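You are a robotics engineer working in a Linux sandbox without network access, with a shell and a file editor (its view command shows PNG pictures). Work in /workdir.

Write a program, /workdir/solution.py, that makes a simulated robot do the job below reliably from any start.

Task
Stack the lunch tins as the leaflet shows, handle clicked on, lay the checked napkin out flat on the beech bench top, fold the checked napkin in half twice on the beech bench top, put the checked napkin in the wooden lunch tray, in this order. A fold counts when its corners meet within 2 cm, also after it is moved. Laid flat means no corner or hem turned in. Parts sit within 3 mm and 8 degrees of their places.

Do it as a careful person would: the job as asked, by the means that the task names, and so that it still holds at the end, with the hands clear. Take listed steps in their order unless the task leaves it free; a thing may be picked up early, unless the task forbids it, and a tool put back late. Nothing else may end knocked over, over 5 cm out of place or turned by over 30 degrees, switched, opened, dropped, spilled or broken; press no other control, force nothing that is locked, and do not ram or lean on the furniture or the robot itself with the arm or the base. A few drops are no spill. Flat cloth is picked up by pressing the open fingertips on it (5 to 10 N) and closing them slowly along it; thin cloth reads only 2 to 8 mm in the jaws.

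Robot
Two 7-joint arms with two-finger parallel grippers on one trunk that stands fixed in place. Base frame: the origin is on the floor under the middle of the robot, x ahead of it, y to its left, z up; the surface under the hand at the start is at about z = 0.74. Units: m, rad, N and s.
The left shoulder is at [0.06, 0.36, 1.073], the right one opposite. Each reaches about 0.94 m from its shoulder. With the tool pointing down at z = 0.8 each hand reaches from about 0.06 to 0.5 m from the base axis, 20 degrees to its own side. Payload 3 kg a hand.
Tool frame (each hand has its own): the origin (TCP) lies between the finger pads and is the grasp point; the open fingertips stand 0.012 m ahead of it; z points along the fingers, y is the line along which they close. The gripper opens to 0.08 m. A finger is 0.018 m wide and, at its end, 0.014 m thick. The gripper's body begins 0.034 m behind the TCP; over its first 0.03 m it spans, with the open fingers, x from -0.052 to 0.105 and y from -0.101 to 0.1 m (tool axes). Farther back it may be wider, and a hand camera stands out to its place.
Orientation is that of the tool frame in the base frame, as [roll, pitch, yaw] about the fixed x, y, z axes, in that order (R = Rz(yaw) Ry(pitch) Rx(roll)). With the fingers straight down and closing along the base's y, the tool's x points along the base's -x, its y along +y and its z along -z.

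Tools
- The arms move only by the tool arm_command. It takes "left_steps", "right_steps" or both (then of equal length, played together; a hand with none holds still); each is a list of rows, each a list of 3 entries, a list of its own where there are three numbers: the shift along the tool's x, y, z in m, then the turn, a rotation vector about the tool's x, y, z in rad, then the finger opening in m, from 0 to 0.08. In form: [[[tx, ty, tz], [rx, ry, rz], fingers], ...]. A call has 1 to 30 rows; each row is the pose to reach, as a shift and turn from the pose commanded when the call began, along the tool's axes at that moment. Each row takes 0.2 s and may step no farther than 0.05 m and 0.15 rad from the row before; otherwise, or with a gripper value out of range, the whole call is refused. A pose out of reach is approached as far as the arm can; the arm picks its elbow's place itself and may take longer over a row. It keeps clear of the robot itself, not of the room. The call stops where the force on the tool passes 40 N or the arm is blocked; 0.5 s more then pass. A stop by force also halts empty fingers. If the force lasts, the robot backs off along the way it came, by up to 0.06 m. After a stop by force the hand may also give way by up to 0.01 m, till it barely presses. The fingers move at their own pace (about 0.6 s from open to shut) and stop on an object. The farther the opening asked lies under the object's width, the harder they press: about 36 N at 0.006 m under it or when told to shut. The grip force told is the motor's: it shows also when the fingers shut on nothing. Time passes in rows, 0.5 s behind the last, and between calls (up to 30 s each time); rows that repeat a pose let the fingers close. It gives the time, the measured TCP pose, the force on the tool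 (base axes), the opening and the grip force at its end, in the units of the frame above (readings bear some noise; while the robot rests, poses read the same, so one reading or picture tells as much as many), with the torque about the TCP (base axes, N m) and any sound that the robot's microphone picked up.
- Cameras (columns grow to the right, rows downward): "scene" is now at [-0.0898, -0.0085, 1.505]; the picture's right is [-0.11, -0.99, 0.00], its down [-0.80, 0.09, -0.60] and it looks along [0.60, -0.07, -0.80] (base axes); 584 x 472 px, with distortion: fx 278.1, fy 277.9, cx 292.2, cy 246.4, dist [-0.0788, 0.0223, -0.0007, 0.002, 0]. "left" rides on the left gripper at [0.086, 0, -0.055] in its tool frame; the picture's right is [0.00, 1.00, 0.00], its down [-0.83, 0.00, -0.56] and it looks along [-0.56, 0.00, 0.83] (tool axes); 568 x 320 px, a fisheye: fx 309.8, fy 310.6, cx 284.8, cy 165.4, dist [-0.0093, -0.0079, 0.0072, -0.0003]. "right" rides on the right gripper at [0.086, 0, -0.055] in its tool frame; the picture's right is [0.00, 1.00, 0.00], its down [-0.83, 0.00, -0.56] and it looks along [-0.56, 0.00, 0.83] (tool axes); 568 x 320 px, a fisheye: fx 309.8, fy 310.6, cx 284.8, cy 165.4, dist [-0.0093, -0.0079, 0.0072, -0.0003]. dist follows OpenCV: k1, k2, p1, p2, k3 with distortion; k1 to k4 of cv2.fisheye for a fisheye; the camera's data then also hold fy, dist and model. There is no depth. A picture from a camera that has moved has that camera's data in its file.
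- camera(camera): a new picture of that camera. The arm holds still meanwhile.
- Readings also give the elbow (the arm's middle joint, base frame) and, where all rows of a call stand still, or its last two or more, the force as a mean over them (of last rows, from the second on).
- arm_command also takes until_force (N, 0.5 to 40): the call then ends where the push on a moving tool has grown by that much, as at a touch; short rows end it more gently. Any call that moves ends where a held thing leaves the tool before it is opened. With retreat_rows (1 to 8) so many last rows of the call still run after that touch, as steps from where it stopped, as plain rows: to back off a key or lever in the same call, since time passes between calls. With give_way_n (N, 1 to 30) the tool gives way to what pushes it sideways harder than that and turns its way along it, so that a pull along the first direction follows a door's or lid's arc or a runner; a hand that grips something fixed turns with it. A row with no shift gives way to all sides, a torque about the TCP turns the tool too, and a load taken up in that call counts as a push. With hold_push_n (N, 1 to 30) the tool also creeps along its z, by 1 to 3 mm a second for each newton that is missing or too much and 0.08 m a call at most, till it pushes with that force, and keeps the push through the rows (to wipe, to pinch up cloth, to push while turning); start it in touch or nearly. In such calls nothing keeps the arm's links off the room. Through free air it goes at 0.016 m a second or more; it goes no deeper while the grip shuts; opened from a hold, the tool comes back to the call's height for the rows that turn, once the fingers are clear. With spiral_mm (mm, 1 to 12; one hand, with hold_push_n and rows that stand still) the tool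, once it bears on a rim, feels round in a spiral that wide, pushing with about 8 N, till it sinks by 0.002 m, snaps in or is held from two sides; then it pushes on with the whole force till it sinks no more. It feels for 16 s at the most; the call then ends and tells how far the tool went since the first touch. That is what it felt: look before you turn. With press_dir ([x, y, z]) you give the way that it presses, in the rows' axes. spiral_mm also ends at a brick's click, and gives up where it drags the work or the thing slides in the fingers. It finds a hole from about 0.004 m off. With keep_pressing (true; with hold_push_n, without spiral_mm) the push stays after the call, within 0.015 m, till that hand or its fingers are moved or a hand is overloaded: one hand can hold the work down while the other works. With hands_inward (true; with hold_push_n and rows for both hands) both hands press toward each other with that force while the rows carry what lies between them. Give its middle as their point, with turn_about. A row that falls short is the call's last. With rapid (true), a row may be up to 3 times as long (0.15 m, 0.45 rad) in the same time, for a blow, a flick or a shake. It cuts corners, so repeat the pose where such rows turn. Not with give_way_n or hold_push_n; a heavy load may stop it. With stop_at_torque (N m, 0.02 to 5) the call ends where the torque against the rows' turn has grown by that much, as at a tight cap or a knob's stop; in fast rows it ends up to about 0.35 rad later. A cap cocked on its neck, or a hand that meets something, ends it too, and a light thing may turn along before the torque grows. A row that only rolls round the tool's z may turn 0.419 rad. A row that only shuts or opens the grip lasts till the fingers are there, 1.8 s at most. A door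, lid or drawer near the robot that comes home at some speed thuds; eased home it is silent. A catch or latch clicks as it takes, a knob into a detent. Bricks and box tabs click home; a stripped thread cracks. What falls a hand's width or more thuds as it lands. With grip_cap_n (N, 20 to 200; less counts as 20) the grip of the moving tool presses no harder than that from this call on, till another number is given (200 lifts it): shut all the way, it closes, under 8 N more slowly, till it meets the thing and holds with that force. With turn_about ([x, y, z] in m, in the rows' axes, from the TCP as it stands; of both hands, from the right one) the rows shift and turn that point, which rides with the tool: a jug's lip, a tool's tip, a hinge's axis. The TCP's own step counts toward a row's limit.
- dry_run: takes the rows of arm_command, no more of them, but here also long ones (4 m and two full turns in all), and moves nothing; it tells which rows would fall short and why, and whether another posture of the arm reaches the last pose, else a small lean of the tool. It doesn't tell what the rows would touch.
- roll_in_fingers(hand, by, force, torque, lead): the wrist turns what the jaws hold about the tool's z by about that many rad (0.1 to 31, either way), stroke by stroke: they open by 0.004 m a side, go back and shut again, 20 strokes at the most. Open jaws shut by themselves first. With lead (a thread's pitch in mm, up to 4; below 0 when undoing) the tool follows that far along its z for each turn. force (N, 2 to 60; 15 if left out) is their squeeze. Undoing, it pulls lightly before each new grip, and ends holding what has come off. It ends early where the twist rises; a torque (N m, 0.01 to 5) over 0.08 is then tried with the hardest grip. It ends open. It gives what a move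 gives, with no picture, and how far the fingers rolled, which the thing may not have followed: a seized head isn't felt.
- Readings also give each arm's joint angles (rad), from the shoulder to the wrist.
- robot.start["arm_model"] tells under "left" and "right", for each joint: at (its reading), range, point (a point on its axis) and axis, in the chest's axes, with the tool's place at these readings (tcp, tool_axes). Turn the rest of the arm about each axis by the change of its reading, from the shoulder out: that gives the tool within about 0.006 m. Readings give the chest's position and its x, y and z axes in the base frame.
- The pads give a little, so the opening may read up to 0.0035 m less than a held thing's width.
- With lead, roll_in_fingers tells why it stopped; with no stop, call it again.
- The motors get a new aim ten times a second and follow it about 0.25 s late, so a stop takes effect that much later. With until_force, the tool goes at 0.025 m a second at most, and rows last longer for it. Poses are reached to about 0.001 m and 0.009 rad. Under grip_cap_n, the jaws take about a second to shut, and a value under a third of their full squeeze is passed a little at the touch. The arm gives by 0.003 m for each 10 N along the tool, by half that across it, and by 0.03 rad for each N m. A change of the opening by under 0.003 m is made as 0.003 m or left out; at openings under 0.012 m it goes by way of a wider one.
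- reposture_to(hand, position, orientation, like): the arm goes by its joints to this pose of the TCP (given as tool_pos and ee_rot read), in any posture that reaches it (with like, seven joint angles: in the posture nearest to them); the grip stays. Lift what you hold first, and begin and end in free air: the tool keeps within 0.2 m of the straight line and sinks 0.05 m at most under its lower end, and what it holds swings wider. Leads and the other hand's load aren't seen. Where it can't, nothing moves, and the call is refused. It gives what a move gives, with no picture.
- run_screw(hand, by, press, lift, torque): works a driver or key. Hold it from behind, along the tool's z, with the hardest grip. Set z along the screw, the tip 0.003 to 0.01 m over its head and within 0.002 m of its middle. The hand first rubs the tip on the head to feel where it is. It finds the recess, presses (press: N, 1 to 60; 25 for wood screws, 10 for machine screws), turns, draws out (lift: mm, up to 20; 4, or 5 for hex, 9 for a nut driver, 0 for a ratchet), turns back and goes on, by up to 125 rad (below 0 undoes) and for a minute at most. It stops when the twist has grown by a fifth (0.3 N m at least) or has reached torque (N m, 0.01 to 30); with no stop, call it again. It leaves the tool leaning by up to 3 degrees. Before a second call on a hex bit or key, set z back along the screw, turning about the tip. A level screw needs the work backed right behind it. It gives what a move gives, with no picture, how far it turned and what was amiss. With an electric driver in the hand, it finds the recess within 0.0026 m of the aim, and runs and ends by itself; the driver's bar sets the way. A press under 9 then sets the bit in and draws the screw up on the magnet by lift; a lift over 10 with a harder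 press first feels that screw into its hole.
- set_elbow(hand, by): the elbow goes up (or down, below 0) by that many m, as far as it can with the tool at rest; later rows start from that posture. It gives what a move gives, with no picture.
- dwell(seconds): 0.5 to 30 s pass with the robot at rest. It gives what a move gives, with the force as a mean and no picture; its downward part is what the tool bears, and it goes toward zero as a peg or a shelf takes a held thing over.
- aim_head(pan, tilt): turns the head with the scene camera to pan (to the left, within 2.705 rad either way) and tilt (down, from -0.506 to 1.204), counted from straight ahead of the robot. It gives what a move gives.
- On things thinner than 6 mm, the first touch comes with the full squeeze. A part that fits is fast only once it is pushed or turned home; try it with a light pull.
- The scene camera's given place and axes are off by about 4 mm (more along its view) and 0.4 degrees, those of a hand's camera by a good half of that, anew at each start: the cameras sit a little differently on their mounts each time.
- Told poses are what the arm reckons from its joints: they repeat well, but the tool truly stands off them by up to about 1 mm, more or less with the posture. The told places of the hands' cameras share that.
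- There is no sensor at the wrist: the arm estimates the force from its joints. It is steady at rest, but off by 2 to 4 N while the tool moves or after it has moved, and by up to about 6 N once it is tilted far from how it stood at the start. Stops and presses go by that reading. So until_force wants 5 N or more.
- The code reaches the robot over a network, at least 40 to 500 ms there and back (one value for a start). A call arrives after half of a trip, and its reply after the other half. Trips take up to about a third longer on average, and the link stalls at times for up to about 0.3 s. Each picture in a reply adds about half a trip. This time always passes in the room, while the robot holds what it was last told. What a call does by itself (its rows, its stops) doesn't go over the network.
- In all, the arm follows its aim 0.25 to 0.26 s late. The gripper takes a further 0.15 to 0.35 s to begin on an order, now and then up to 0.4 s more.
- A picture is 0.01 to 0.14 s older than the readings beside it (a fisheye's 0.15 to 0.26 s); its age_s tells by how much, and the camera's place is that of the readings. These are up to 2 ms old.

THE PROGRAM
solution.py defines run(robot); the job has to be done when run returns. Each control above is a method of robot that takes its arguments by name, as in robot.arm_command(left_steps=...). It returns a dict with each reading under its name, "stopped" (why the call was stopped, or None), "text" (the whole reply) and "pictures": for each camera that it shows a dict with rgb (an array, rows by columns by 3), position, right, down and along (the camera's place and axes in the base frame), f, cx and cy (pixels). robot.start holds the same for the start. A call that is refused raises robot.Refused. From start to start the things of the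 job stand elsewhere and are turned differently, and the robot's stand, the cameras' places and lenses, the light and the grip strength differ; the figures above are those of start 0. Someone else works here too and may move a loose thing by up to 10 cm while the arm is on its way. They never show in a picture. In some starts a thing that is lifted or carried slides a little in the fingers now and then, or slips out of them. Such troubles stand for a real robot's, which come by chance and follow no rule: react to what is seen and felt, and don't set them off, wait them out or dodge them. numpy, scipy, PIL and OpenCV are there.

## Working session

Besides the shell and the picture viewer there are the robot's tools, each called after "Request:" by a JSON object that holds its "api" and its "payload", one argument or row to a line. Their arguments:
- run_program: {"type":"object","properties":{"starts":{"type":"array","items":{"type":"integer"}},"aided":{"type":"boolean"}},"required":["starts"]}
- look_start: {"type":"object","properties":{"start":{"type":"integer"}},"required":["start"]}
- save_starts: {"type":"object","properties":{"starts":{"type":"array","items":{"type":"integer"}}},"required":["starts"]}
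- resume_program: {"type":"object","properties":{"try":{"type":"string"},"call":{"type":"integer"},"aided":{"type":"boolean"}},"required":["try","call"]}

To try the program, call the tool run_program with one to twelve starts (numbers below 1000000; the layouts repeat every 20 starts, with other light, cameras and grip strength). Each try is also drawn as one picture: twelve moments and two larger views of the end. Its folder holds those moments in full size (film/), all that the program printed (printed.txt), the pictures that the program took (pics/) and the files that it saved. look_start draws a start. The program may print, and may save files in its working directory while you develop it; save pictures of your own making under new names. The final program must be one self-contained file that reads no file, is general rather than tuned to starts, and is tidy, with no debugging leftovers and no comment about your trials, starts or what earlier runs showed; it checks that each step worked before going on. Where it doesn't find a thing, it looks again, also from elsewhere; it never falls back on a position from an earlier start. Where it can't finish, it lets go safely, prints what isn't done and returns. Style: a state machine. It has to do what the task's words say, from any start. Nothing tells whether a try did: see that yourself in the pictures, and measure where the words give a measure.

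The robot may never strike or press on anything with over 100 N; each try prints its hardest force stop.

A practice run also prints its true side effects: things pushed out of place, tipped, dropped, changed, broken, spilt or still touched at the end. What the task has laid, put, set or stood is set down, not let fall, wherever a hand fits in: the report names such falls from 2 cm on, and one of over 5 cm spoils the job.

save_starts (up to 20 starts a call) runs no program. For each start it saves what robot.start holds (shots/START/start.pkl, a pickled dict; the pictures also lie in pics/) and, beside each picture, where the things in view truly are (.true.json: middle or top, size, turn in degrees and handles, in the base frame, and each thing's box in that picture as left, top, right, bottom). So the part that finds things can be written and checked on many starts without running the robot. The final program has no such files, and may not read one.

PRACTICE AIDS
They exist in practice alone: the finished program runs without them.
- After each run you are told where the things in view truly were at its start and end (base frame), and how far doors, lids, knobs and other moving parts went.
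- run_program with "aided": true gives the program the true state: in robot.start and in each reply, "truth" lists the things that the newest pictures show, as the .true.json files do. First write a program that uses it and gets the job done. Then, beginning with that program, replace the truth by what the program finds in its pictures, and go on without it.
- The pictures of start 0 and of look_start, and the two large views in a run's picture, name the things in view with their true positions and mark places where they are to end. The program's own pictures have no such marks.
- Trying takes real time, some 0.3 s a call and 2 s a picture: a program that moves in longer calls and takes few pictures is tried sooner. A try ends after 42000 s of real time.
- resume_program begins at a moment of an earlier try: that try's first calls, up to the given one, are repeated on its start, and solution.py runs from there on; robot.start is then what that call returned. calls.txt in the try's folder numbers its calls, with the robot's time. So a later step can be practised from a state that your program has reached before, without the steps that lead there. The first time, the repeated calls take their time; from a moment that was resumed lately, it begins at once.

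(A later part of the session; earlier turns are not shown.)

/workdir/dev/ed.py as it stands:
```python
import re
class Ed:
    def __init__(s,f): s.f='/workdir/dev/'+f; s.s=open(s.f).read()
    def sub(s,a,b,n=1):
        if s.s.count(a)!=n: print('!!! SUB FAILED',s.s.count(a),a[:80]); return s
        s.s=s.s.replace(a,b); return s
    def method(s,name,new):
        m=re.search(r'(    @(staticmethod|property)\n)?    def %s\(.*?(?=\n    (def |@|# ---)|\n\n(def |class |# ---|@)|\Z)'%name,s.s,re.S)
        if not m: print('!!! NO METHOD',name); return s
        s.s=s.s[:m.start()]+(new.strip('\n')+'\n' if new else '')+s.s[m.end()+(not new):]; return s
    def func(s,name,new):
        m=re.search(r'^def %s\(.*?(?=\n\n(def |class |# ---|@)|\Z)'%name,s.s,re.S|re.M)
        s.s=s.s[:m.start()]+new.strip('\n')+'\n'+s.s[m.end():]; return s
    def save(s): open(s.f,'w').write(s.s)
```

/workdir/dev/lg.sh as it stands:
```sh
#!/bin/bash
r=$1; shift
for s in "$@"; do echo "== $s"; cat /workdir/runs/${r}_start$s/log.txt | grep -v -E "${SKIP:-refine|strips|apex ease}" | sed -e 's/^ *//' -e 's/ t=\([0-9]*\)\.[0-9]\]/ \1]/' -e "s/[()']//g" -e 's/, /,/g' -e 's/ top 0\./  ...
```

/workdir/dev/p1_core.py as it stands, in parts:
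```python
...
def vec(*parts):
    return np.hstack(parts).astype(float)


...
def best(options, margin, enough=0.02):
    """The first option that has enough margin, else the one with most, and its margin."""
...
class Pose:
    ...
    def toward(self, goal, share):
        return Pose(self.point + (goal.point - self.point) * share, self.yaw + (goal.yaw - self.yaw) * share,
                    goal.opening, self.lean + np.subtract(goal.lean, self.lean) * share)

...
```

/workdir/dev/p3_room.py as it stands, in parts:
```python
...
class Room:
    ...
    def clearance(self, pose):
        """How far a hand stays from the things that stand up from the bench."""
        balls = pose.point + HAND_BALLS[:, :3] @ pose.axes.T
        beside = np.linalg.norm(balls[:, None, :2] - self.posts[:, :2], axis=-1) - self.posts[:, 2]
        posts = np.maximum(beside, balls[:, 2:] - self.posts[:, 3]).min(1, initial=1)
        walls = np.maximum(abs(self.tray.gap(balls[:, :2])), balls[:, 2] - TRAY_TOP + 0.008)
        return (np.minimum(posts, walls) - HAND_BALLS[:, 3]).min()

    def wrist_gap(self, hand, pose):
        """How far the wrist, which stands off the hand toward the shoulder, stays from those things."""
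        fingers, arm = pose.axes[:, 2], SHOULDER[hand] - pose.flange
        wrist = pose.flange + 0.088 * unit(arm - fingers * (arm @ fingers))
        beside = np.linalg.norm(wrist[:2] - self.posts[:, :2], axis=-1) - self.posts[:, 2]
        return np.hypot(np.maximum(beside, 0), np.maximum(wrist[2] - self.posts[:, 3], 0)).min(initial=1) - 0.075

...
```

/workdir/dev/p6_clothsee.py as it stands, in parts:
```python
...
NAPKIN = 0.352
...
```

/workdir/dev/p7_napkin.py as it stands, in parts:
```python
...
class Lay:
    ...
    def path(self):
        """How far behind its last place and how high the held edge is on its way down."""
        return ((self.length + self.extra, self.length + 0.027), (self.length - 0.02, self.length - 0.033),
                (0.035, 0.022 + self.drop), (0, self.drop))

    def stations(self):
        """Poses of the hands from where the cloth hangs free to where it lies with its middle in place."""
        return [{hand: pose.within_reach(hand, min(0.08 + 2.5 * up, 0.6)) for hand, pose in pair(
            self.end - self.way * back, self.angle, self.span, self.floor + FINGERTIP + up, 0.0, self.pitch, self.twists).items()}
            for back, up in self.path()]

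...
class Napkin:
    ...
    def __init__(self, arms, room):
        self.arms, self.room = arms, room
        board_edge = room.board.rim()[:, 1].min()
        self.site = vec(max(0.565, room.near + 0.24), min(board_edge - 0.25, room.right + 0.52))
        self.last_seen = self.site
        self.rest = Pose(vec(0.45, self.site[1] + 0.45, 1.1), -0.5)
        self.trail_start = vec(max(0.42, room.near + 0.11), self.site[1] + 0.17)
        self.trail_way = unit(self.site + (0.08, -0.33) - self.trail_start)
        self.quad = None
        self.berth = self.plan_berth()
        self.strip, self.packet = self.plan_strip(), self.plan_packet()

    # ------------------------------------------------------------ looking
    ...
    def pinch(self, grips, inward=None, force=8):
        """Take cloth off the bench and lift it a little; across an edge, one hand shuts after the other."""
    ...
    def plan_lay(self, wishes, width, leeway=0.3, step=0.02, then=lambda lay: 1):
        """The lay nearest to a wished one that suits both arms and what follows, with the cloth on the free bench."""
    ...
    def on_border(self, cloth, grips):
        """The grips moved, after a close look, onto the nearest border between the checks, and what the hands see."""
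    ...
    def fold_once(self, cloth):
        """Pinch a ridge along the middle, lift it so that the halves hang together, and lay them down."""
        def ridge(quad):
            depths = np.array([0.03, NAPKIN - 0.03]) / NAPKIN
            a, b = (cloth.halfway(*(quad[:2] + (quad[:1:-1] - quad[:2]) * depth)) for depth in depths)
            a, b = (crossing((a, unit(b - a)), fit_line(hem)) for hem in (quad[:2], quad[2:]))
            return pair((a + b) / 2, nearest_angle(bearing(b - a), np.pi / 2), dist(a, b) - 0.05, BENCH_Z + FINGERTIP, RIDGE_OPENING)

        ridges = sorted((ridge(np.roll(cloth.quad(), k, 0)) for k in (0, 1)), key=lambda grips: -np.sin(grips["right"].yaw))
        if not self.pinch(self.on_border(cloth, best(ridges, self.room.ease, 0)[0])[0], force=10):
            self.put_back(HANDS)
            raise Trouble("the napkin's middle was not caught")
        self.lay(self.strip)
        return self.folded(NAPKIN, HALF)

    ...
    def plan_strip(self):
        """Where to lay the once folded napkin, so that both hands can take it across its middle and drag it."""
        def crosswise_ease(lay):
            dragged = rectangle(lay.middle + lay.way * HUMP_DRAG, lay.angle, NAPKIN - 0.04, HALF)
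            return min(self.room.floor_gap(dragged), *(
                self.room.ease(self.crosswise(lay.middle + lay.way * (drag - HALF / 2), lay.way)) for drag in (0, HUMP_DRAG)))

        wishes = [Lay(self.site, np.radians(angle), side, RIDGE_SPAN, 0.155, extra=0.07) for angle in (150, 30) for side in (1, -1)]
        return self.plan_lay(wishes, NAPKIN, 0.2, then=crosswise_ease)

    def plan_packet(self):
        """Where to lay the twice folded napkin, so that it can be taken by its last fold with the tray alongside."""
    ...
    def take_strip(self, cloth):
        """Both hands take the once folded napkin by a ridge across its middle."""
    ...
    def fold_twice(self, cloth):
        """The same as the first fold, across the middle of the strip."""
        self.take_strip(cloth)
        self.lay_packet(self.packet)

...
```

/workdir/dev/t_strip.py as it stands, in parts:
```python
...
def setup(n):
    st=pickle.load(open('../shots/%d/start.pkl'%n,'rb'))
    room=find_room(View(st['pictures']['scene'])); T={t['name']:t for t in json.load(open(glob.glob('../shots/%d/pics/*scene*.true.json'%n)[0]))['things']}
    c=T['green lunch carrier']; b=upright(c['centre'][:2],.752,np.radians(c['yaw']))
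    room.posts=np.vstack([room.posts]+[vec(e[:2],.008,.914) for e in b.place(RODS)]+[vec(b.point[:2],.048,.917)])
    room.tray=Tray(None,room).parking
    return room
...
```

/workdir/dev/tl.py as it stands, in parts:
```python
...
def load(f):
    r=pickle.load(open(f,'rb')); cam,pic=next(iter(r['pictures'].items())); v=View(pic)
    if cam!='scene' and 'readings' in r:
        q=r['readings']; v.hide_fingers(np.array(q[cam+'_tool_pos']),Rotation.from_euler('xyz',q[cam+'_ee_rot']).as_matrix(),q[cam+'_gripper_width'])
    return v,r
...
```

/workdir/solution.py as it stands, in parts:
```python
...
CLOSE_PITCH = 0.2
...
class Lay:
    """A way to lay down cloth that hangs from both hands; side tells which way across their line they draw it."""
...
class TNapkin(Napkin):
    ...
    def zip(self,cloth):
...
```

```bash
cd /workdir/dev; python - <<'E'
from ed import Ed
e=Ed('p7_napkin.py')
e.sub("        self.strip, self.packet = self.plan_strip(), self.plan_packet()\n","")
e.sub("self.quad = None","self.quad = self.strip = self.packet = None")
e.sub("        if not self.pinch(self.on_border(cloth, best(ridges","        self.strip = self.strip or self.plan_strip()\n        if not self.pinch(self.on_border(cloth, best(ridges")
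e.sub("        self.take_strip(cloth)\n","        self.packet = self.packet or self.plan_packet()\n        self.take_strip(cloth)\n")
e.sub("for angle in (150, 30) for side in (1, -1)]\n        return self.plan_lay(wishes, NAPKIN, 0.2, then=crosswise_ease)","for angle in (140, 40) for side in (1, -1)]\n        return self.plan_lay(wishes, NAPKIN, 0.26, then=crosswise_ease)")
e.save()
E
for g in 0,1,2,3,4 5,6,7,8,9 10,11,12,13,14 15,16,17,18,19; do (python t_mock.py $g v | grep -E "plan|^[0-9]" | awk '{a=b; b=c; c=$0; if(/^[0-9]/) print a,b,c}' > /tmp/m_$g.txt) & done; wait; cat /tmp/m_0,* /tmp/m_5,* /tmp/m_10,* /tmp/m_15,* | sed 's/  */ /g'
```

```text
 plan [0.565, -0.148] 140.0 1 0.036 plan [0.545, -0.068] 118.648 1 0.023 0 ok 69 187 cpu 9
 plan [0.565, -0.104] 140.0 1 0.021 plan [0.52, -0.049] 90.0 1 0.025 1 ok 69 188 cpu 5
 plan [0.56, -0.16] 125.103 1 0.017 plan [0.56, -0.145] 104.324 1 0.019 2 ok 69 189 cpu 25
 plan [0.565, -0.128] 140.0 1 0.029 plan [0.545, -0.048] 90.0 1 0.032 3 ok 68 185 cpu 5
 plan [0.565, -0.2] 140.0 1 0.033 plan [0.545, -0.145] 104.324 1 0.019 4 ok 69 188 cpu 6
 plan [0.565, -0.168] 140.0 1 0.033 plan [0.57, -0.113] 61.352 1 0.019 5 ok 68 185 cpu 12
 plan [0.565, -0.064] 140.0 1 0.024 plan [0.545, 0.016] 90.0 1 0.024 6 ok 69 189 cpu 7
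 plan [0.565, -0.208] 140.0 1 0.033 plan [0.62, -0.128] 118.648 1 0.02 7 ok 68 187 cpu 8
 plan [0.572, -0.212] 140.0 1 0.027 plan [0.627, -0.082] 118.648 1 0.019 8 ok 69 190 cpu 7
 plan [0.568, -0.2] 140.0 1 0.032 plan [0.548, -0.145] 104.324 1 0.019 9 ok 68 187 cpu 10
 plan [0.565, -0.12] 140.0 1 0.027 plan [0.545, -0.04] 90.0 1 0.023 10 ok 69 185 cpu 11
 plan [0.565, -0.164] 140.0 1 0.041 plan [0.495, -0.084] 75.676 1 0.02 11 ok 69 155 cpu 14
 plan [0.572, -0.152] 140.0 1 0.031 plan [0.527, -0.047] 75.676 1 0.023 12 ok 69 186 cpu 6
 plan [0.565, -0.168] 140.0 1 0.042 plan [0.545, -0.088] 61.352 1 0.021 13 ok 69 184 cpu 10
 plan [0.565, -0.116] 140.0 1 0.025 plan [0.545, -0.061] 90.0 1 0.031 14 ok 68 185 cpu 5
 plan [0.565, -0.048] 140.0 -1 0.029 plan [0.52, 0.032] 90.0 1 0.02 15 ok 70 187 cpu 9
 plan [0.568, -0.208] 140.0 1 0.032 plan [0.573, -0.128] 104.324 1 0.019 16 ok 68 188 cpu 10
 plan [0.568, -0.16] 140.0 1 0.032 plan [0.448, -0.055] 90.0 1 0.023 17 ok 68 186 cpu 6
 plan [0.525, -0.236] 132.552 1 0.014 plan [0.645, -0.151] 90.0 1 0.013 18 ok 70 188 cpu 24
 plan [0.565, -0.104] 140.0 1 0.021 plan [0.545, -0.024] 90.0 1 0.03 19 ok 68 187 cpu 2
```

```bash
cd /workdir/dev; W=170 ./lg.sh 039 4 | head -90; W=170 ./lg.sh 039 110 | head -70
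```

```text
== 4
## look_round 0.0
## stack_tins 4.2
survey 0 [425.5296,162.1056,749.5848] -90.2865
located yellow [400.6647,326.0437,795.1628] -89.9166 -89.7996
jaws 0.0032 0.7901
[14 27] stopped in row 5 left hand: the held thing left the tool; the commanded pose is now the 
TROUBLE stopped in row 5 left hand: the held thing left the tool; the commanded pose is now the measured o []
## stack_tins 30.2
survey 0 [425.9797,161.6392,748.8244] -90.1632
located yellow [402.9393,328.0778,795.6547] 80.6685 -99.3555
jaws 0.0034 0.7896
held [0.1,4.0,-1.7] [-0.2,-1.1,-3.9] 0.5813 0.6669
below [-0.8395,0.0715,0.0001] 0.5105
[30 59] stopped in row 11 left hand: the force on the tool changed by as much as was asked; the 
down 2.0826 0.0005
## stack_tins 61.8
survey 1 [425.6624,161.4887,748.6693] -90.7337
located red [530.0598,325.5332,795.1452] -89.946 -90.1087
jaws 0.0034 0.7901
held [0.2,3.8,-0.4] [-0.6,-1.1,-4.9] 0.5923 0.6812
below [0.5522,-0.3096,0.0001] 0.5371
[44 81] stopped in row 7 left hand: the force on the tool changed by as much as was asked; the c
down 2.3994 0.0012
## stack_tins 84.3
survey 2 [424.6973,161.4142,749.3223] -95.4383
located lid [560.4397,159.2339,761.1154] -0.0004 -158.7549
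jaws 0.017 0.7789
held [-0.588,-0.5543,0.4624] 0.4171
below [1.2094,0.3628,0.0001] 0.5708
[58 104] stopped in row 3 left hand: the force on the tool changed by as much as was asked; the c
down 0.7944 -0.0003
press  -0.0002 [-7.0,4.4,28.9] 
## stack_tins 109.9
survey 3 [425.7714,161.0432,751.8022] -95.5706
located handle [675.7916,392.708,755.0928] 89.7028 -91.4046
[68 122] stopped in row 10 left hand: the force on the tool changed by as much as was asked; the 
jaws 0.0147 0.7641
holes 0.7389 -20.8047
[71 135] stopped in row 21 left hand: the force on the tool changed by as much as was asked; the 
rolled 0.015 [2.0,0.2,5.7]
## stack_tins 145.8
survey 3 [426.117,161.2836,751.9409] -95.5393
located handle [562.3043,340.5017,770.0162] 90.763 -90.1029
jaws 0.0151 0.7669
holes 0.7248 -40.1691
[86 172] stopped in row 22 left hand: the force on the tool changed by as much as was asked; the 
rolled 0.0148 [3.7,1.5,6.0]
## stack_tins 182.6
survey 3 [425.8822,161.4561,751.3992] -95.5801
located handle [563.6031,335.7637,767.9186] 91.1986 -89.931
jaws 0.0151 0.7674
holes 0.6569 -21.0886
[101 209] stopped in row 22 left hand: the force on the tool changed by as much as was asked; the 
rolled 0.0145 [1.9,0.1,6.2]
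## stack_tins 219.5
survey 3 [425.7347,161.3088,751.6207] -95.4904
located handle [563.1111,339.2515,770.0945] 92.0592 -89.9883
jaws 0.0151 0.7677
holes 0.6699 -52.4521
[116 243] stopped in row 16 left hand: the held thing left the tool; the commanded pose is now the
rolled 0.0134 [3.5,0.9,8.2]
## stack_tins 254.0
survey 3 [425.9472,161.4131,751.8247] -95.4211
located handle [552.886,337.7791,767.5598] 96.3175 -83.3979
jaws 0.0151 0.767
holes 0.7454 -22.9024
[134 281] stopped in row 8 left hand: the held thing left the tool; the commanded pose is now the 
TROUBLE stopped in row 8 left hand: the held thing left the tool; the commanded pose is now the measured o []
## stack_tins 284.5
survey 3 [425.7325,161.4645,751.7868] -95.3693
located handle [597.6476,348.8851,767.5026] 62.0968 -117.8766
jaws 0.0172 0.7671
holes 13.7705 0.568
[148 319] stopped in row 22 left hand: the force on the tool changed by as much as was asked; the 
rolled 0.0126 [3.2,0.7,5.7]
## stack_tins 328.9
survey 3 [425.6514,161.1549,751.7935] -95.4099
located handle [560.537,337.5369,768.198] 89.8724 -90.1029
jaws 0.0172 0.7667
holes 9.0306 0.5722
[163 355] stopped in row 22 left hand: the force on the tool changed by as much as was asked; the 
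rolled 0.0129 [3.0,0.1,5.9]
## stack_tins 365.0
survey 3 [425.6353,161.5023,751.807] -95.4046
located handle [561.39,338.0307,767.2828] 89.73 -90.1029
jaws 0.0172 0.7674
holes 7.9574 0.5543
[178 391] stopped in row 22 left hand: the force on the tool changed by as much as was asked; the 
rolled 0.013 [3.1,1.2,5.2]
== 110
## look_round 0.0
## stack_tins 4.2
survey 0 [341.4389,277.6821,751.5049] -87.2751
located yellow [306.9715,439.7635,795.2332] -86.7839 -86.8333
jaws 0.0036 0.7904
[14 27] stopped in row 8 left hand: the held thing left the tool; the commanded pose is now the 
TROUBLE stopped in row 8 left hand: the held thing left the tool; the commanded pose is now the measured o []
## stack_tins 30.4
survey 0 [340.7091,277.7768,751.7451] -86.6242
located yellow [347.0127,393.0556,797.5214] -20.7708 -71.8741
[25 48] stopped in row 2 left hand: the force on the tool changed by as much as was asked; the c
## stack_tins 49.2
survey 0 [340.6405,277.5315,751.5924] -86.6291
located yellow [346.2362,392.921,797.1695] -20.6868 -71.6395
[35 67] stopped in row 2 left hand: the force on the tool changed by as much as was asked; the c
## stack_tins 68.0
survey 0 [340.982,277.6054,751.8311] -86.7612
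located yellow [346.8314,393.0033,797.3008] -20.8415 -72.1764
[45 86] stopped in row 2 left hand: the force on the tool changed by as much as was asked; the c
## stack_tins 87.1
survey 0 [340.9486,277.4732,752.1201] -86.6917
located yellow [346.6268,393.0132,798.0484] -20.8812 -71.918
[55 104] stopped in row 2 left hand: the force on the tool passed its limit at 40 N the readings
## stack_tins 105.2
survey 0 [340.925,277.3406,752.2582] -86.6033
located yellow [346.2844,392.7092,797.0156] -20.6752 -71.8797
[65 122] stopped in row 2 left hand: the force on the tool changed by as much as was asked; the c
## stack_tins 123.3
survey 0 [340.9056,277.605,751.6484] -86.6354
located yellow [346.7157,392.5651,797.5895] -20.8833 -72.1744
[75 141] stopped in row 2 left hand: the force on the tool changed by as much as was asked; the c
## stack_tins 142.0
survey 0 [341.0768,277.3527,751.2909] -86.6442
located yellow [346.5592,393.0592,797.7216] -20.8011 -71.6852
[85 159] stopped in row 2 left hand: the force on the tool passed its limit at 40 N the readings
## stack_tins 160.8
survey 0 [340.7177,276.9034,751.1408] -86.6091
located yellow [346.2444,393.069,797.2136] -20.6664 -72.0838
[95 179] stopped in row 2 left hand: the force on the tool changed by as much as was asked; the c
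## stack_tins 180.7
survey 0 [340.3963,277.5382,751.1193] -86.4885
located yellow [346.6474,393.1377,797.702] -20.9041 -71.884
[105 198] stopped in row 2 left hand: the force on the tool passed its limit at 40 N the readings
## stack_tins 200.2
survey 0 [340.4519,276.9223,751.2043] -86.6187
located yellow [346.1482,393.2791,797.2808] -20.6628 -71.7899
[115 217] stopped in row 2 left hand: the force on the tool changed by as much as was asked; the c
## stack_tins 219.4
survey 0 [340.5397,276.9753,750.9641] -86.5588
located yellow [346.9781,393.1077,797.2193] -20.5915 -71.65
[125 237] stopped in row 2 left hand: the force on the tool changed by as much as was asked; the c
## stack_tins 238.5
survey 0 [340.7385,277.2303,751.07] -86.4028
located yellow [345.8023,392.5922,796.7281] -20.7257 -72.0386
[135 256] stopped in row 2 left hand: the force on the tool changed by as much as was asked; the c
## stack_tins 258.3
survey 0 [340.7216,278.7272,750.7344] -86.6364
located yellow [345.7676,392.889,796.4895] -20.6163 -71.9714
[145 275] stopped in row 2 left hand: the force on the tool changed by as much as was asked; the c
## stack_tins 276.4
survey 0 [340.9187,277.5453,750.8176] -86.3425
located yellow [346.2561,393.2568,796.8408] -20.6823 -71.9243
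[155 294] stopped in row 2 left hand: the force on the tool changed by as much as was asked; the c
## stack_tins 295.1
survey 0 [340.5451,277.4725,750.689] -86.3807
located yellow [344.9765,393.4182,795.9029] -20.355 -71.9648
[165 313] stopped in row 2 left hand: the force on the tool changed by as much as was asked; the c
## stack_tins 314.5
survey 0 [340.54,277.3923,750.6885] -86.2699
```

```bash
cd /workdir/dev; W=160 ./lg.sh 039 2 | sed -n '/park_tray/,$p' | head -60; cat ../runs/039_start2/printed.txt | head; grep -n -i "force\|N " ../runs/039_start2/calls.txt | head -5; head -3 ../runs/039_start2/calls.txt
```

```text
## park_tray 124.2
[68 130] locate open 0.19 ^818 [[626,-131,0],[565,-235,0],[661,-127,28],[559,30,33]] P45,120
tray [0.5156,-0.3808,0.7624] 17.4926 0.5263
tray [0.5195,-0.3809,0.7622] 16.7942 0.5652
## flatten 146.7
[78 151] flatten open 0.19 ^818 [[626,-131,0],[565,-241,0],[661,-127,28],[559,30,33]] P45,125
flat? 0.1926 0.0 0.352 0
[80 155] close_look open 0.19 ^818 [[626,-131,0],[565,-241,0],[661,-127,28],[559,30,33]] P45,125
[84 t=164] press [r,1.5,14.9,8]
[89 175] take_far_end open 0.34 ^879 [[591,-348,0],[697,-534,83],[583,-371,0],[637,-202,12]] P24,153
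span 0.3088 0.0 0.0
[95 186] leave_on_trail open 0.30 ^797 [[591,-348,0],[662,-433,53],[584,-371,0],[637,-202,12]] P24,112
[99 192] close_look open 0.30 ^797 [[591,-348,0],[662,-433,53],[584,-371,0],[637,-202,12]] P24,112
[103 t=204] press [r,1.5,13.0,8]
[109 217] take_far_end open 0.51 ^874 [[571,-333,0],[455,-126,0],[570,-345,0],[646,-528,133]] P12,237
span 0.4269 0.9745 -0.7854
[113 t=226] press [l,1.9,13.7,9]
plan [0.562,-0.14] 85.7296 -1 0.0169
[116 234] stopped in row 6 left hand: the force on the tool passed its limit at 125 N the reading
TROUBLE stopped in row 6 left hand: the force on the tool passed its limit at 125 N the readings are from []
## park_tray 240.1
[122 247] locate open 0.55 ^778 [[539,-185,2],[581,38,0],[596,-197,-1],[552,-435,0]] P58,226
tray [0.5281,-0.5754,0.7637] -0.6203 0.5494
## flatten 247.8
[124 251] flatten open 0.55 ^778 [[539,-185,2],[581,38,0],[596,-197,-1],[552,-435,0]] P58,226
flat? 0.5622 0.0 0.352 0
[126 255] close_look open 0.55 ^778 [[539,-185,2],[581,38,0],[596,-197,-1],[552,-435,0]] P58,226
[130 t=264] press [r,1.1,13.5,8]
[136 271] close_look open 0.55 ^777 [[540,-186,1],[576,33,0],[596,-197,-1],[569,-435,10]] P57,221
[140 t=281] press [r,1.5,14.9,9]
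[145 292] take_far_end open 0.50 ^865 [[545,-351,1],[504,-148,0],[596,-385,0],[660,-555,95]] P61,204
span 0.3821 0.6014 -0.7854
[149 t=302] press [l,1.9,13.4,8]
plan [0.622,-0.26] 85.7296 -1 0.0193
[156 318] take_apex open 0.46 ^783 [[503,-230,0],[746,-64,16],[507,-282,0],[702,-489,10]] P52,284
[160 t=327] press [l,1.5,13.3,8]
plan [0.556,-0.2] 87.1352 1 0.02
[167 342] flatten open 0.99 ^751 [[395,-41,4],[739,-81,0],[700,-427,2],[359,-378,2]]
flat? 1.0106 0.816 0.0104 4
## fold_once 342.3
plan [0.576,-0.2] 144.2704 1 0.0223
[169 346] on_border open 0.99 ^751 [[395,-41,4],[739,-81,0],[700,-427,2],[359,-378,2]]
border [0,-2,2,2]
[174 t=355] press [l,1.9,13.8,10,r,1.9,13.5,11]
[177 358] hung open 0.10 ^941 [[527,22,25],[542,39,28],[815,-173,23],[807,-182,28]] P13,22
[182 370] folded open 0.51 ^755 [[490,-24,0],[491,-24,0],[778,-224,4],[775,-230,0]] P1,7
folded [0,2,6,0] 1.0253
## fold_twice 370.5
plan [0.606,-0.12] 90.0 -1 0.0213
[184 374] on_border open 0.51 ^755 [[490,-24,0],[491,-24,0],[778,-224,4],[775,-230,0]] P1,7
border [-1,-1,0,0]
hem left [-8,-9,-8]
[189 t=383] press [l,2.7,14.1,10]
[192 t=390] press [r,2.7,15.6,10]
[195 394] hung open 0.06 ^944 [[434,-50,24],[409,-40,36],[452,-37,33],[438,-44,26]] S43
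[201 406] folded open 0.27 ^762 [[515,-46,0],[517,-48,2],[543,-27,0],[521,-46,0]] S33
folded [8,6,12,15] 1.1253
TROUBLE the fold is not neat []
## park_tray 415.1
[206 419] locate open 0.27 ^762 [[515,-46,0],[517,-48,2],[543,-27,0],[521,-46,0]] S33
flatten: stopped in row 6 (left hand): the force on the tool passed its limit a
fold_twice: the fold is not neat
time limit
1 1.3 s aim_head
2 4.3 s arm_command
3 4.5 s camera
```

```bash
cd /workdir/dev; for s in 100 105 109 112 113 116 117 118 119; do echo "== $s"; W=125 ./lg.sh 039 $s | sed -n '/park_tray/,$p' | grep -E "^##|TROUBLE|stopped|flat\?|span|folded" | sed -e 's/stopped in row/stop/' -e 's/; the commanded.*//' | tr '\n' '|' | cut -c1-900; echo; done; ls ../runs | grep ^039
```

```text
== 100
## park_tray 127.7|## flatten 147.8|flat? 0.1937 0.0 0.352 0|span 0.4089 0.9191 0.7854|flat? 0.978 0.9229 0.0078 4|## fold_once 228.9|[126 260] folded open 0.51 ^754 [[767,-179,2],[766,-183,2],[478,18,0],[477,24,3]] P4,6|folded [-5,-1,2,1] 1.0034|## fold_twice 260.3|[137 283] folded open 0.50 ^758 [[762,-158,0],[765,-181,6],[481,19,0],[485,25,2]] P7,23|folded [1,-3,-3,3] 1.0003|[148 305] folded open 0.50 ^758 [[760,-151,0],[763,-176,7],[474,19,0],[488,27,3]] P16,26|folded [2,-3,-1,2] 0.9995|[159 325] folded open 0.50 ^758 [[759,-149,0],[762,-171,6],[467,19,0],[491,29,2]] P23,26|folded [3,-4,-5,2] 0.9921|TROUBLE the napkins lower layer was not caught []|## park_tray 334.3|## flatten 337.4|flat? 0.4958 0.0 0.352 2|span 0.2955 0.9 0.7854|span 0.3891 0.4843 0.0|flat? 0.9769 0.7538 0.009 4|## fold_once 465.1|[232 495] folded open 0.51 ^757 [[770,-184,4],[478,13,16],[479,24,0],[764,-181,0]] P7

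== 105
## park_tray 153.6|## flatten 176.6|flat? 0.2003 0.0 0.352 0|[103 218] stop 2 right hand: the force on the tool passed its limit at 40 N the reading|span 0.4133 0.9052 0.7854|flat? 0.9742 0.0187 0.0109 4|flat? 0.9914 0.1529 0.0105 4|flat? 1.0017 0.7523 0.0121 4|## fold_once 353.2|[179 384] folded open 0.50 ^755 [[766,-154,8],[762,-156,0],[456,21,0],[470,10,14]] P9,22|folded [-1,1,4,0] 1.0148|## fold_twice 384.4|[190 405] folded open 0.50 ^755 [[764,-146,8],[763,-156,0],[459,23,0],[479,13,13]] P12,25|folded [6,2,0,1] 1.0244|[201 425] folded open 0.50 ^759 [[760,-140,7],[757,-140,0],[448,22,0],[483,14,13]] P7,38|folded [8,1,-5,0] 1.0091|[212 448] folded open 0.50 ^759 [[762,-142,6],[757,-139,0],[449,24,0],[487,16,13]] P8,40|folded [8,1,-5,0] 1.0088|TROUBLE the napkins lower layer was not caught []|## park_tray 456.7|## flatten 459.8|flat? 0.5017 0.0 0.352 2|

== 109
## park_tray 146.6|## flatten 165.3|flat? 0.2006 0.0 0.352 0|span 0.3959 0.9587 -0.7854|flat? 0.9845 0.5169 0.0102 4|## fold_once 240.8|[133 269] folded open 0.51 ^755 [[763,-255,4],[754,-261,3],[493,-23,0],[495,-21,1]] P3,10|folded [-1,2,5,2] 1.0237|## fold_twice 269.0|[144 288] folded open 0.50 ^758 [[759,-233,1],[752,-246,4],[485,-20,0],[504,-20,1]] P15,19|folded [3,0,-9,-1] 0.9957|[155 308] folded open 0.50 ^760 [[755,-220,1],[748,-232,3],[473,-18,0],[508,-17,0]] P14,35|folded [2,-2,-8,3] 0.9977|[166 326] folded open 0.51 ^765 [[754,-218,3],[747,-227,3],[463,-17,0],[513,-16,0]] P11,50|folded [6,-4,-9,7] 1.0076|TROUBLE the napkins lower layer was not caught []|## park_tray 335.4|## flatten 339.4|flat? 0.5003 0.0 0.352 3|span 0.3088 0.3041 0.0|span 0.2247 0.5707 0.7854|span 0.3643 0.3939 0.0|flat? 0.5 0.0 0.352 0|span 0.3647 0.1368 0.0|

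== 112
## park_tray 170.1|## flatten 191.7|flat? 0.1628 0.0 0.352 0|span 0.2271 0.1795 0.0|span 0.3947 0.9028 0.7854|flat? 0.9987 0.869 0.0051 4|## fold_once 335.9|[174 365] folded open 0.50 ^767 [[461,25,0],[465,23,17],[768,-146,1],[767,-154,0]] P8,17|folded [-3,-3,6,-1] 1.0019|## fold_twice 365.3|[193 403] folded open 0.25 ^773 [[478,44,0],[483,45,8],[551,54,0],[507,51,0]] S73|folded [-2,2,8,-1] 1.0143|## fetch_tray 403.5|## fill_tray 420.9|[203 425] folded open 0.25 ^773 [[478,44,0],[483,45,8],[551,54,0],[507,51,0]] S73|folded [-2,2,9,-2] 1.0152|TROUBLE the left hand fell short [left hand out of reach,approached as far as the arm can: row 6 row 6: the arm would meet th|## park_tray 462.8|## flatten 485.8|flat? 0.1892 0.0 0.352 0|[251 521] stop 2 right hand: the held thing left the tool|TROUBLE stop 2 right hand: the held thing left the tool|## park_tray 530.6|## flatten 534.0|flat? 0.2189 0.

== 113
## park_tray 185.8|## flatten 204.6|flat? 0.1956 0.0 0.352 0|span 0.3894 0.9009 0.7854|flat? 0.9963 0.8301 0.0192 2|span 0.4143 0.8116 0.7854|flat? 1.0028 0.8403 0.0147 4|flat? 0.9914 0.6999 0.0137 4|## fold_once 385.2|[208 412] folded open 0.52 ^753 [[768,-158,0],[469,18,4],[456,26,7],[765,-147,2]] P11,15|folded [-2,0,7,4] 1.026|## fold_twice 412.3|[219 431] folded open 0.51 ^756 [[769,-156,0],[474,19,6],[470,27,11],[759,-133,3]] P10,25|folded [3,0,-2,4] 1.0182|[230 452] folded open 0.51 ^756 [[771,-158,0],[477,19,6],[480,27,11],[759,-134,2]] P9,26|folded [6,0,-6,4] 1.0175|[241 470] folded open 0.51 ^758 [[771,-158,0],[478,20,6],[488,27,12],[759,-134,3]] P13,27|folded [5,0,-7,3] 1.0107|TROUBLE the napkins lower layer was not caught []|## park_tray 480.8|## flatten 484.3|flat? 0.5047 0.0 0.352 1|

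== 116
## park_tray 183.7|## flatten 205.2|flat? 0.1819 0.0 0.352 0|span 0.378 0.8635 -0.7854|flat? 0.9788 0.6961 0.0076 4|## fold_once 283.2|[152 315] folded open 0.51 ^756 [[760,-220,0],[755,-227,0],[472,-21,0],[471,-14,1]] P7,8|folded [0,0,3,1] 1.0205|## fold_twice 315.7|[163 336] folded open 0.50 ^758 [[756,-210,0],[755,-222,0],[471,-20,0],[484,-13,1]] P12,14|folded [7,2,-5,1] 1.0165|[174 355] folded open 0.50 ^758 [[754,-199,0],[753,-220,0],[468,-20,0],[493,-13,1]] P21,25|folded [9,1,-11,2] 1.01|[185 377] folded open 0.50 ^758 [[751,-186,0],[752,-217,0],[464,-20,0],[487,-12,1]] P24,31|folded [12,2,-13,2] 1.0123|TROUBLE the napkins lower layer was not caught []|## park_tray 385.6|## flatten 389.1|flat? 0.5037 0.0 0.352 1|span 0.2713 -0.024 0.0|span 0.3387 0.7174 -0.7854|span 0.3216 0.3156 0.0|

== 117
## park_tray 158.0|## flatten 178.9|flat? 0.1957 0.0 0.352 0|span 0.3901 0.771 0.7854|flat? 0.9946 0.7665 0.0047 4|## fold_once 255.0|[141 283] folded open 0.50 ^756 [[762,-145,7],[764,-148,0],[459,30,0],[458,29,7]] P7,7|folded [-3,0,2,3] 1.0157|## fold_twice 283.9|[160 321] folded open 0.26 ^772 [[482,-13,0],[462,-37,0],[450,-21,0],[449,-23,6]] S34|folded [1,0,5,6] 1.0401|## fetch_tray 321.4|## fill_tray 337.0|[170 341] folded open 0.26 ^772 [[482,-13,0],[462,-37,0],[450,-21,0],[449,-23,6]] S34|folded [2,0,5,5] 1.0402|[190 381] folded open 0.27 ^773 [[404,-265,5],[367,-298,5],[366,-311,5],[366,-311,12]] S60|folded [41,-7,18,15] 1.1879|TROUBLE the fold is not neat []|## park_tray 388.4|## flatten 405.6|flat? 0.2877 0.0 0.352 0|[212 420] stop 2 right hand: the force on the tool passed its limit at 69 N the reading|TROUBLE stop 2 right hand: the force on the tool passed its limit at 69 N t

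== 118
## park_tray 136.8|## flatten 156.0|flat? 0.192 0.0 0.352 0|span 0.4025 0.9194 -0.7854|flat? 0.9856 0.9003 0.0069 4|## fold_once 227.2|[138 256] folded open 0.51 ^757 [[739,-291,6],[738,-293,3],[471,-57,0],[475,-56,3]] P3,5|folded [-3,-1,5,-1] 1.0017|## fold_twice 256.1|[149 277] folded open 0.50 ^759 [[737,-275,5],[738,-292,4],[480,-58,0],[503,-58,3]] P17,23|folded [2,-3,-14,1] 0.9803|[160 296] folded open 0.51 ^758 [[740,-273,5],[738,-292,3],[477,-56,0],[509,-54,3]] P19,32|folded [6,-2,-16,3] 0.9897|[171 315] folded open 0.51 ^758 [[742,-268,2],[739,-292,4],[482,-56,0],[529,-56,0]] P24,47|folded [9,-3,-21,8] 0.9905|TROUBLE the napkins lower layer was not caught []|## park_tray 322.3|## flatten 325.1|flat? 0.4936 0.0 0.352 1|span 0.3117 0.9813 -0.7854|span 0.4045 0.7949 0.7854|flat? 0.4576 0.0 0.352 0|span 0.3689 0.8726 -0.7854|flat? 0.5712 0.0 0.352 0|

== 119
## park_tray 123.3|## flatten 143.2|flat? 0.1926 0.0 0.352 0|span 0.4033 0.8874 0.7854|flat? 0.9723 0.8944 0.0089 4|## fold_once 223.1|[126 253] folded open 0.51 ^757 [[658,-289,0],[652,-286,0],[372,-89,5],[368,-84,0]] P6,8|folded [-5,0,-4,-1] 0.9851|## fold_twice 253.5|[137 275] folded open 0.50 ^758 [[644,-290,0],[623,-285,0],[371,-95,5],[364,-75,0]] P21,21|folded [-7,0,0,0] 0.9857|[148 295] folded open 0.51 ^758 [[636,-290,0],[639,-284,1],[371,-99,5],[362,-66,0]] P6,34|folded [-6,-1,-1,0] 0.988|[159 315] folded open 0.51 ^758 [[635,-289,0],[639,-283,1],[374,-109,5],[362,-68,0]] P7,43|folded [-10,-2,0,1] 0.9828|TROUBLE the napkins lower layer was not caught []|## park_tray 324.1|## flatten 327.2|flat? 0.4941 0.0 0.352 1|span 0.2788 0.8225 0.7854|span 0.2898 0.5188 0.7854|span 0.276 0.4186 0.0|span 0.3656 0.7982 -0.7854|flat? 0.4974 0.0 0.352 0|

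039_start100
039_start105
039_start109
039_start110
039_start112
039_start113
039_start116
039_start117
039_start118
039_start119
039_start2
039_start4
```

```bash
cd /workdir/dev; cat t_moved.py; python t_moved.py ../runs/039_start109 2>&1 | tail -20; W=150 ./lg.sh 039 109 | sed -n '/335.4/,$p' | grep -v "open 0" | head -30
```

```text
import sys,glob,pickle,numpy as np
for d in sys.argv[1:]:
    last={}
    print(d)
    for f in sorted(glob.glob('../runs/%s/*.pkl'%d)):
        r=pickle.load(open(f,'rb'))
        for t in r.get('truth',[]):
            n=t['name']
            if 'napkin' in n or 'centre' not in t: continue
            c=np.array(t['centre'][:2])
            if n in last and np.linalg.norm(c-last[n][0])>0.004: print('  ',n,last[n][1],f.split('/')[-1],np.round(last[n][0],3),np.round(c-last[n][0],3))
            last[n]=(c,f.split('/')[-1])
../runs/039_start109
   green lunch carrier 005_search.pkl 007_survey.pkl [0.504 0.162] [0.007 0.03 ]
   yellow enamel tin 009_locate.pkl 015_put_on.pkl [0.435 0.313] [ 0.076 -0.123]
   red enamel tin 023_locate.pkl 029_put_on.pkl [0.559 0.349] [-0.05 -0.16]
   white enamel lid 037_locate.pkl 043_put_on.pkl [0.629 0.199] [-0.121 -0.01 ]
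   wooden carrier handle 059_locate.pkl 065_put_on.pkl [0.655 0.37 ] [-0.146 -0.178]
   wooden lunch tray 077_locate.pkl 087_close_look.pkl [ 0.511 -0.401] [-0.002 -0.188]
## park_tray 335.4
tray [0.5112,-0.5905,0.7619] -0.1157 0.5574
## flatten 339.4
flat? 0.5003 0.0 0.352 3
[179 t=356] press [r,2.2,13.7,6]
span 0.3088 0.3041 0.0
[196 t=395] press [r,3.1,14.2,7]
span 0.2247 0.5707 0.7854
[215 t=432] press [r,2.5,14.1,8]
[225 t=452] press [r,2.2,15.5,8]
span 0.3643 0.3939 0.0
[235 t=475] press [l,2.2,12.6,8]
plan [0.571,-0.212] 82.8648 -1 0.025
[246 t=496] press [l,2.2,14.0,9]
plan [0.565,-0.192] 105.0115 1 0.0205
flat? 0.5 0.0 0.352 0
[259 t=524] press [r,2.2,13.4,6]
span 0.3647 0.1368 0.0
```

```bash
cd /workdir/dev; cat > /tmp/t.py <<'E'
import sys; sys.path.insert(0,'/workdir/dev')
from t_strip import *
room=setup(2)
print(room.posts[-3:].round(3))
lay=Lay(vec(.562,-.14),np.radians(85.7),-1,0.435,0.235,CLOSE_PITCH,drop=0.031,twists=(-0.785,0))
st=[s['left'] for s in lay.stations()]
for a,b in zip(st,st[1:]):
    for sh in (0,.2,.4,.6,.8):
        p=a.toward(b,sh); print(p.point.round(3),round(p.yaw,2),np.round(p.lean,2),round(room.clearance(p)*1000),round(room.wrist_gap('left',p)*1000))
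r=pickle.load(open(sorted(glob.glob('../runs/039_start2/122*.pkl'))[0],'rb'))
for f in sorted(glob.glob('../runs/039_start2/*.pkl')):
    r=pickle.load(open(f,'rb'))
    for t in r.get('truth',[]):
        if 'carrier' in t['name'] and f.split('/')[-1][:3] in('066','068','109','122','124'): print(f[-20:],t['name'],np.round(t['centre'],3),t['yaw'])
E
python /tmp/t.py; sed -n '113,118p' ../runs/039_start2/calls.txt
```

```text
[[0.476 0.237 0.008 0.914]
 [0.474 0.125 0.008 0.914]
 [0.475 0.181 0.048 0.917]]
[0.395 0.091 1.014] -2.43 [-0.2   0.01] 82 235
[0.409 0.09  1.002] -2.43 [-0.2   0.01] 70 220
[0.423 0.089 0.99 ] -2.43 [-0.2   0.01] 58 205
[0.437 0.088 0.978] -2.43 [-0.2   0.01] 46 191
[0.451 0.086 0.966] -2.43 [-0.2   0.01] 34 177
[0.465 0.085 0.954] -2.43 [-0.2   0.01] 25 163
[0.501 0.083 0.925] -2.43 [-0.2   0.01] 9 131
[0.536 0.08  0.895] -2.43 [-0.2   0.01] 1 102
[0.572 0.077 0.865] -2.43 [-0.2   0.01] -18 73
[0.608 0.075 0.835] -2.43 [-0.2   0.01] 14 45
[0.644 0.072 0.806] -2.43 [-0.2   0.01] 44 27
[0.651 0.071 0.801] -2.43 [-0.2   0.01] 39 27
[0.658 0.071 0.797] -2.43 [-0.2   0.01] 33 27
[0.665 0.07  0.792] -2.43 [-0.2   0.01] 26 28
[0.672 0.07  0.788] -2.43 [-0.2   0.01] 19 30
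tart2/068_locate.pkl green lunch carrier [0.476 0.18  0.831] -92.0
tart2/068_locate.pkl wooden carrier handle [0.476 0.18  0.905] -92.0
109_take_far_end.pkl green lunch carrier [0.476 0.18  0.831] -92.0
109_take_far_end.pkl wooden carrier handle [0.476 0.18  0.905] -92.0
tart2/122_locate.pkl green lunch carrier [0.476 0.18  0.831] -92.0
tart2/122_locate.pkl wooden carrier handle [0.476 0.18  0.905] -92.0
art2/124_flatten.pkl green lunch carrier [0.476 0.18  0.831] -92.0
art2/124_flatten.pkl wooden carrier handle [0.476 0.18  0.905] -92.0
113 226.3 s arm_command
114 227.5 s arm_command
115 232.4 s arm_command
116 234.2 s arm_command
117 237.1 s arm_command
118 238.8 s arm_command
```

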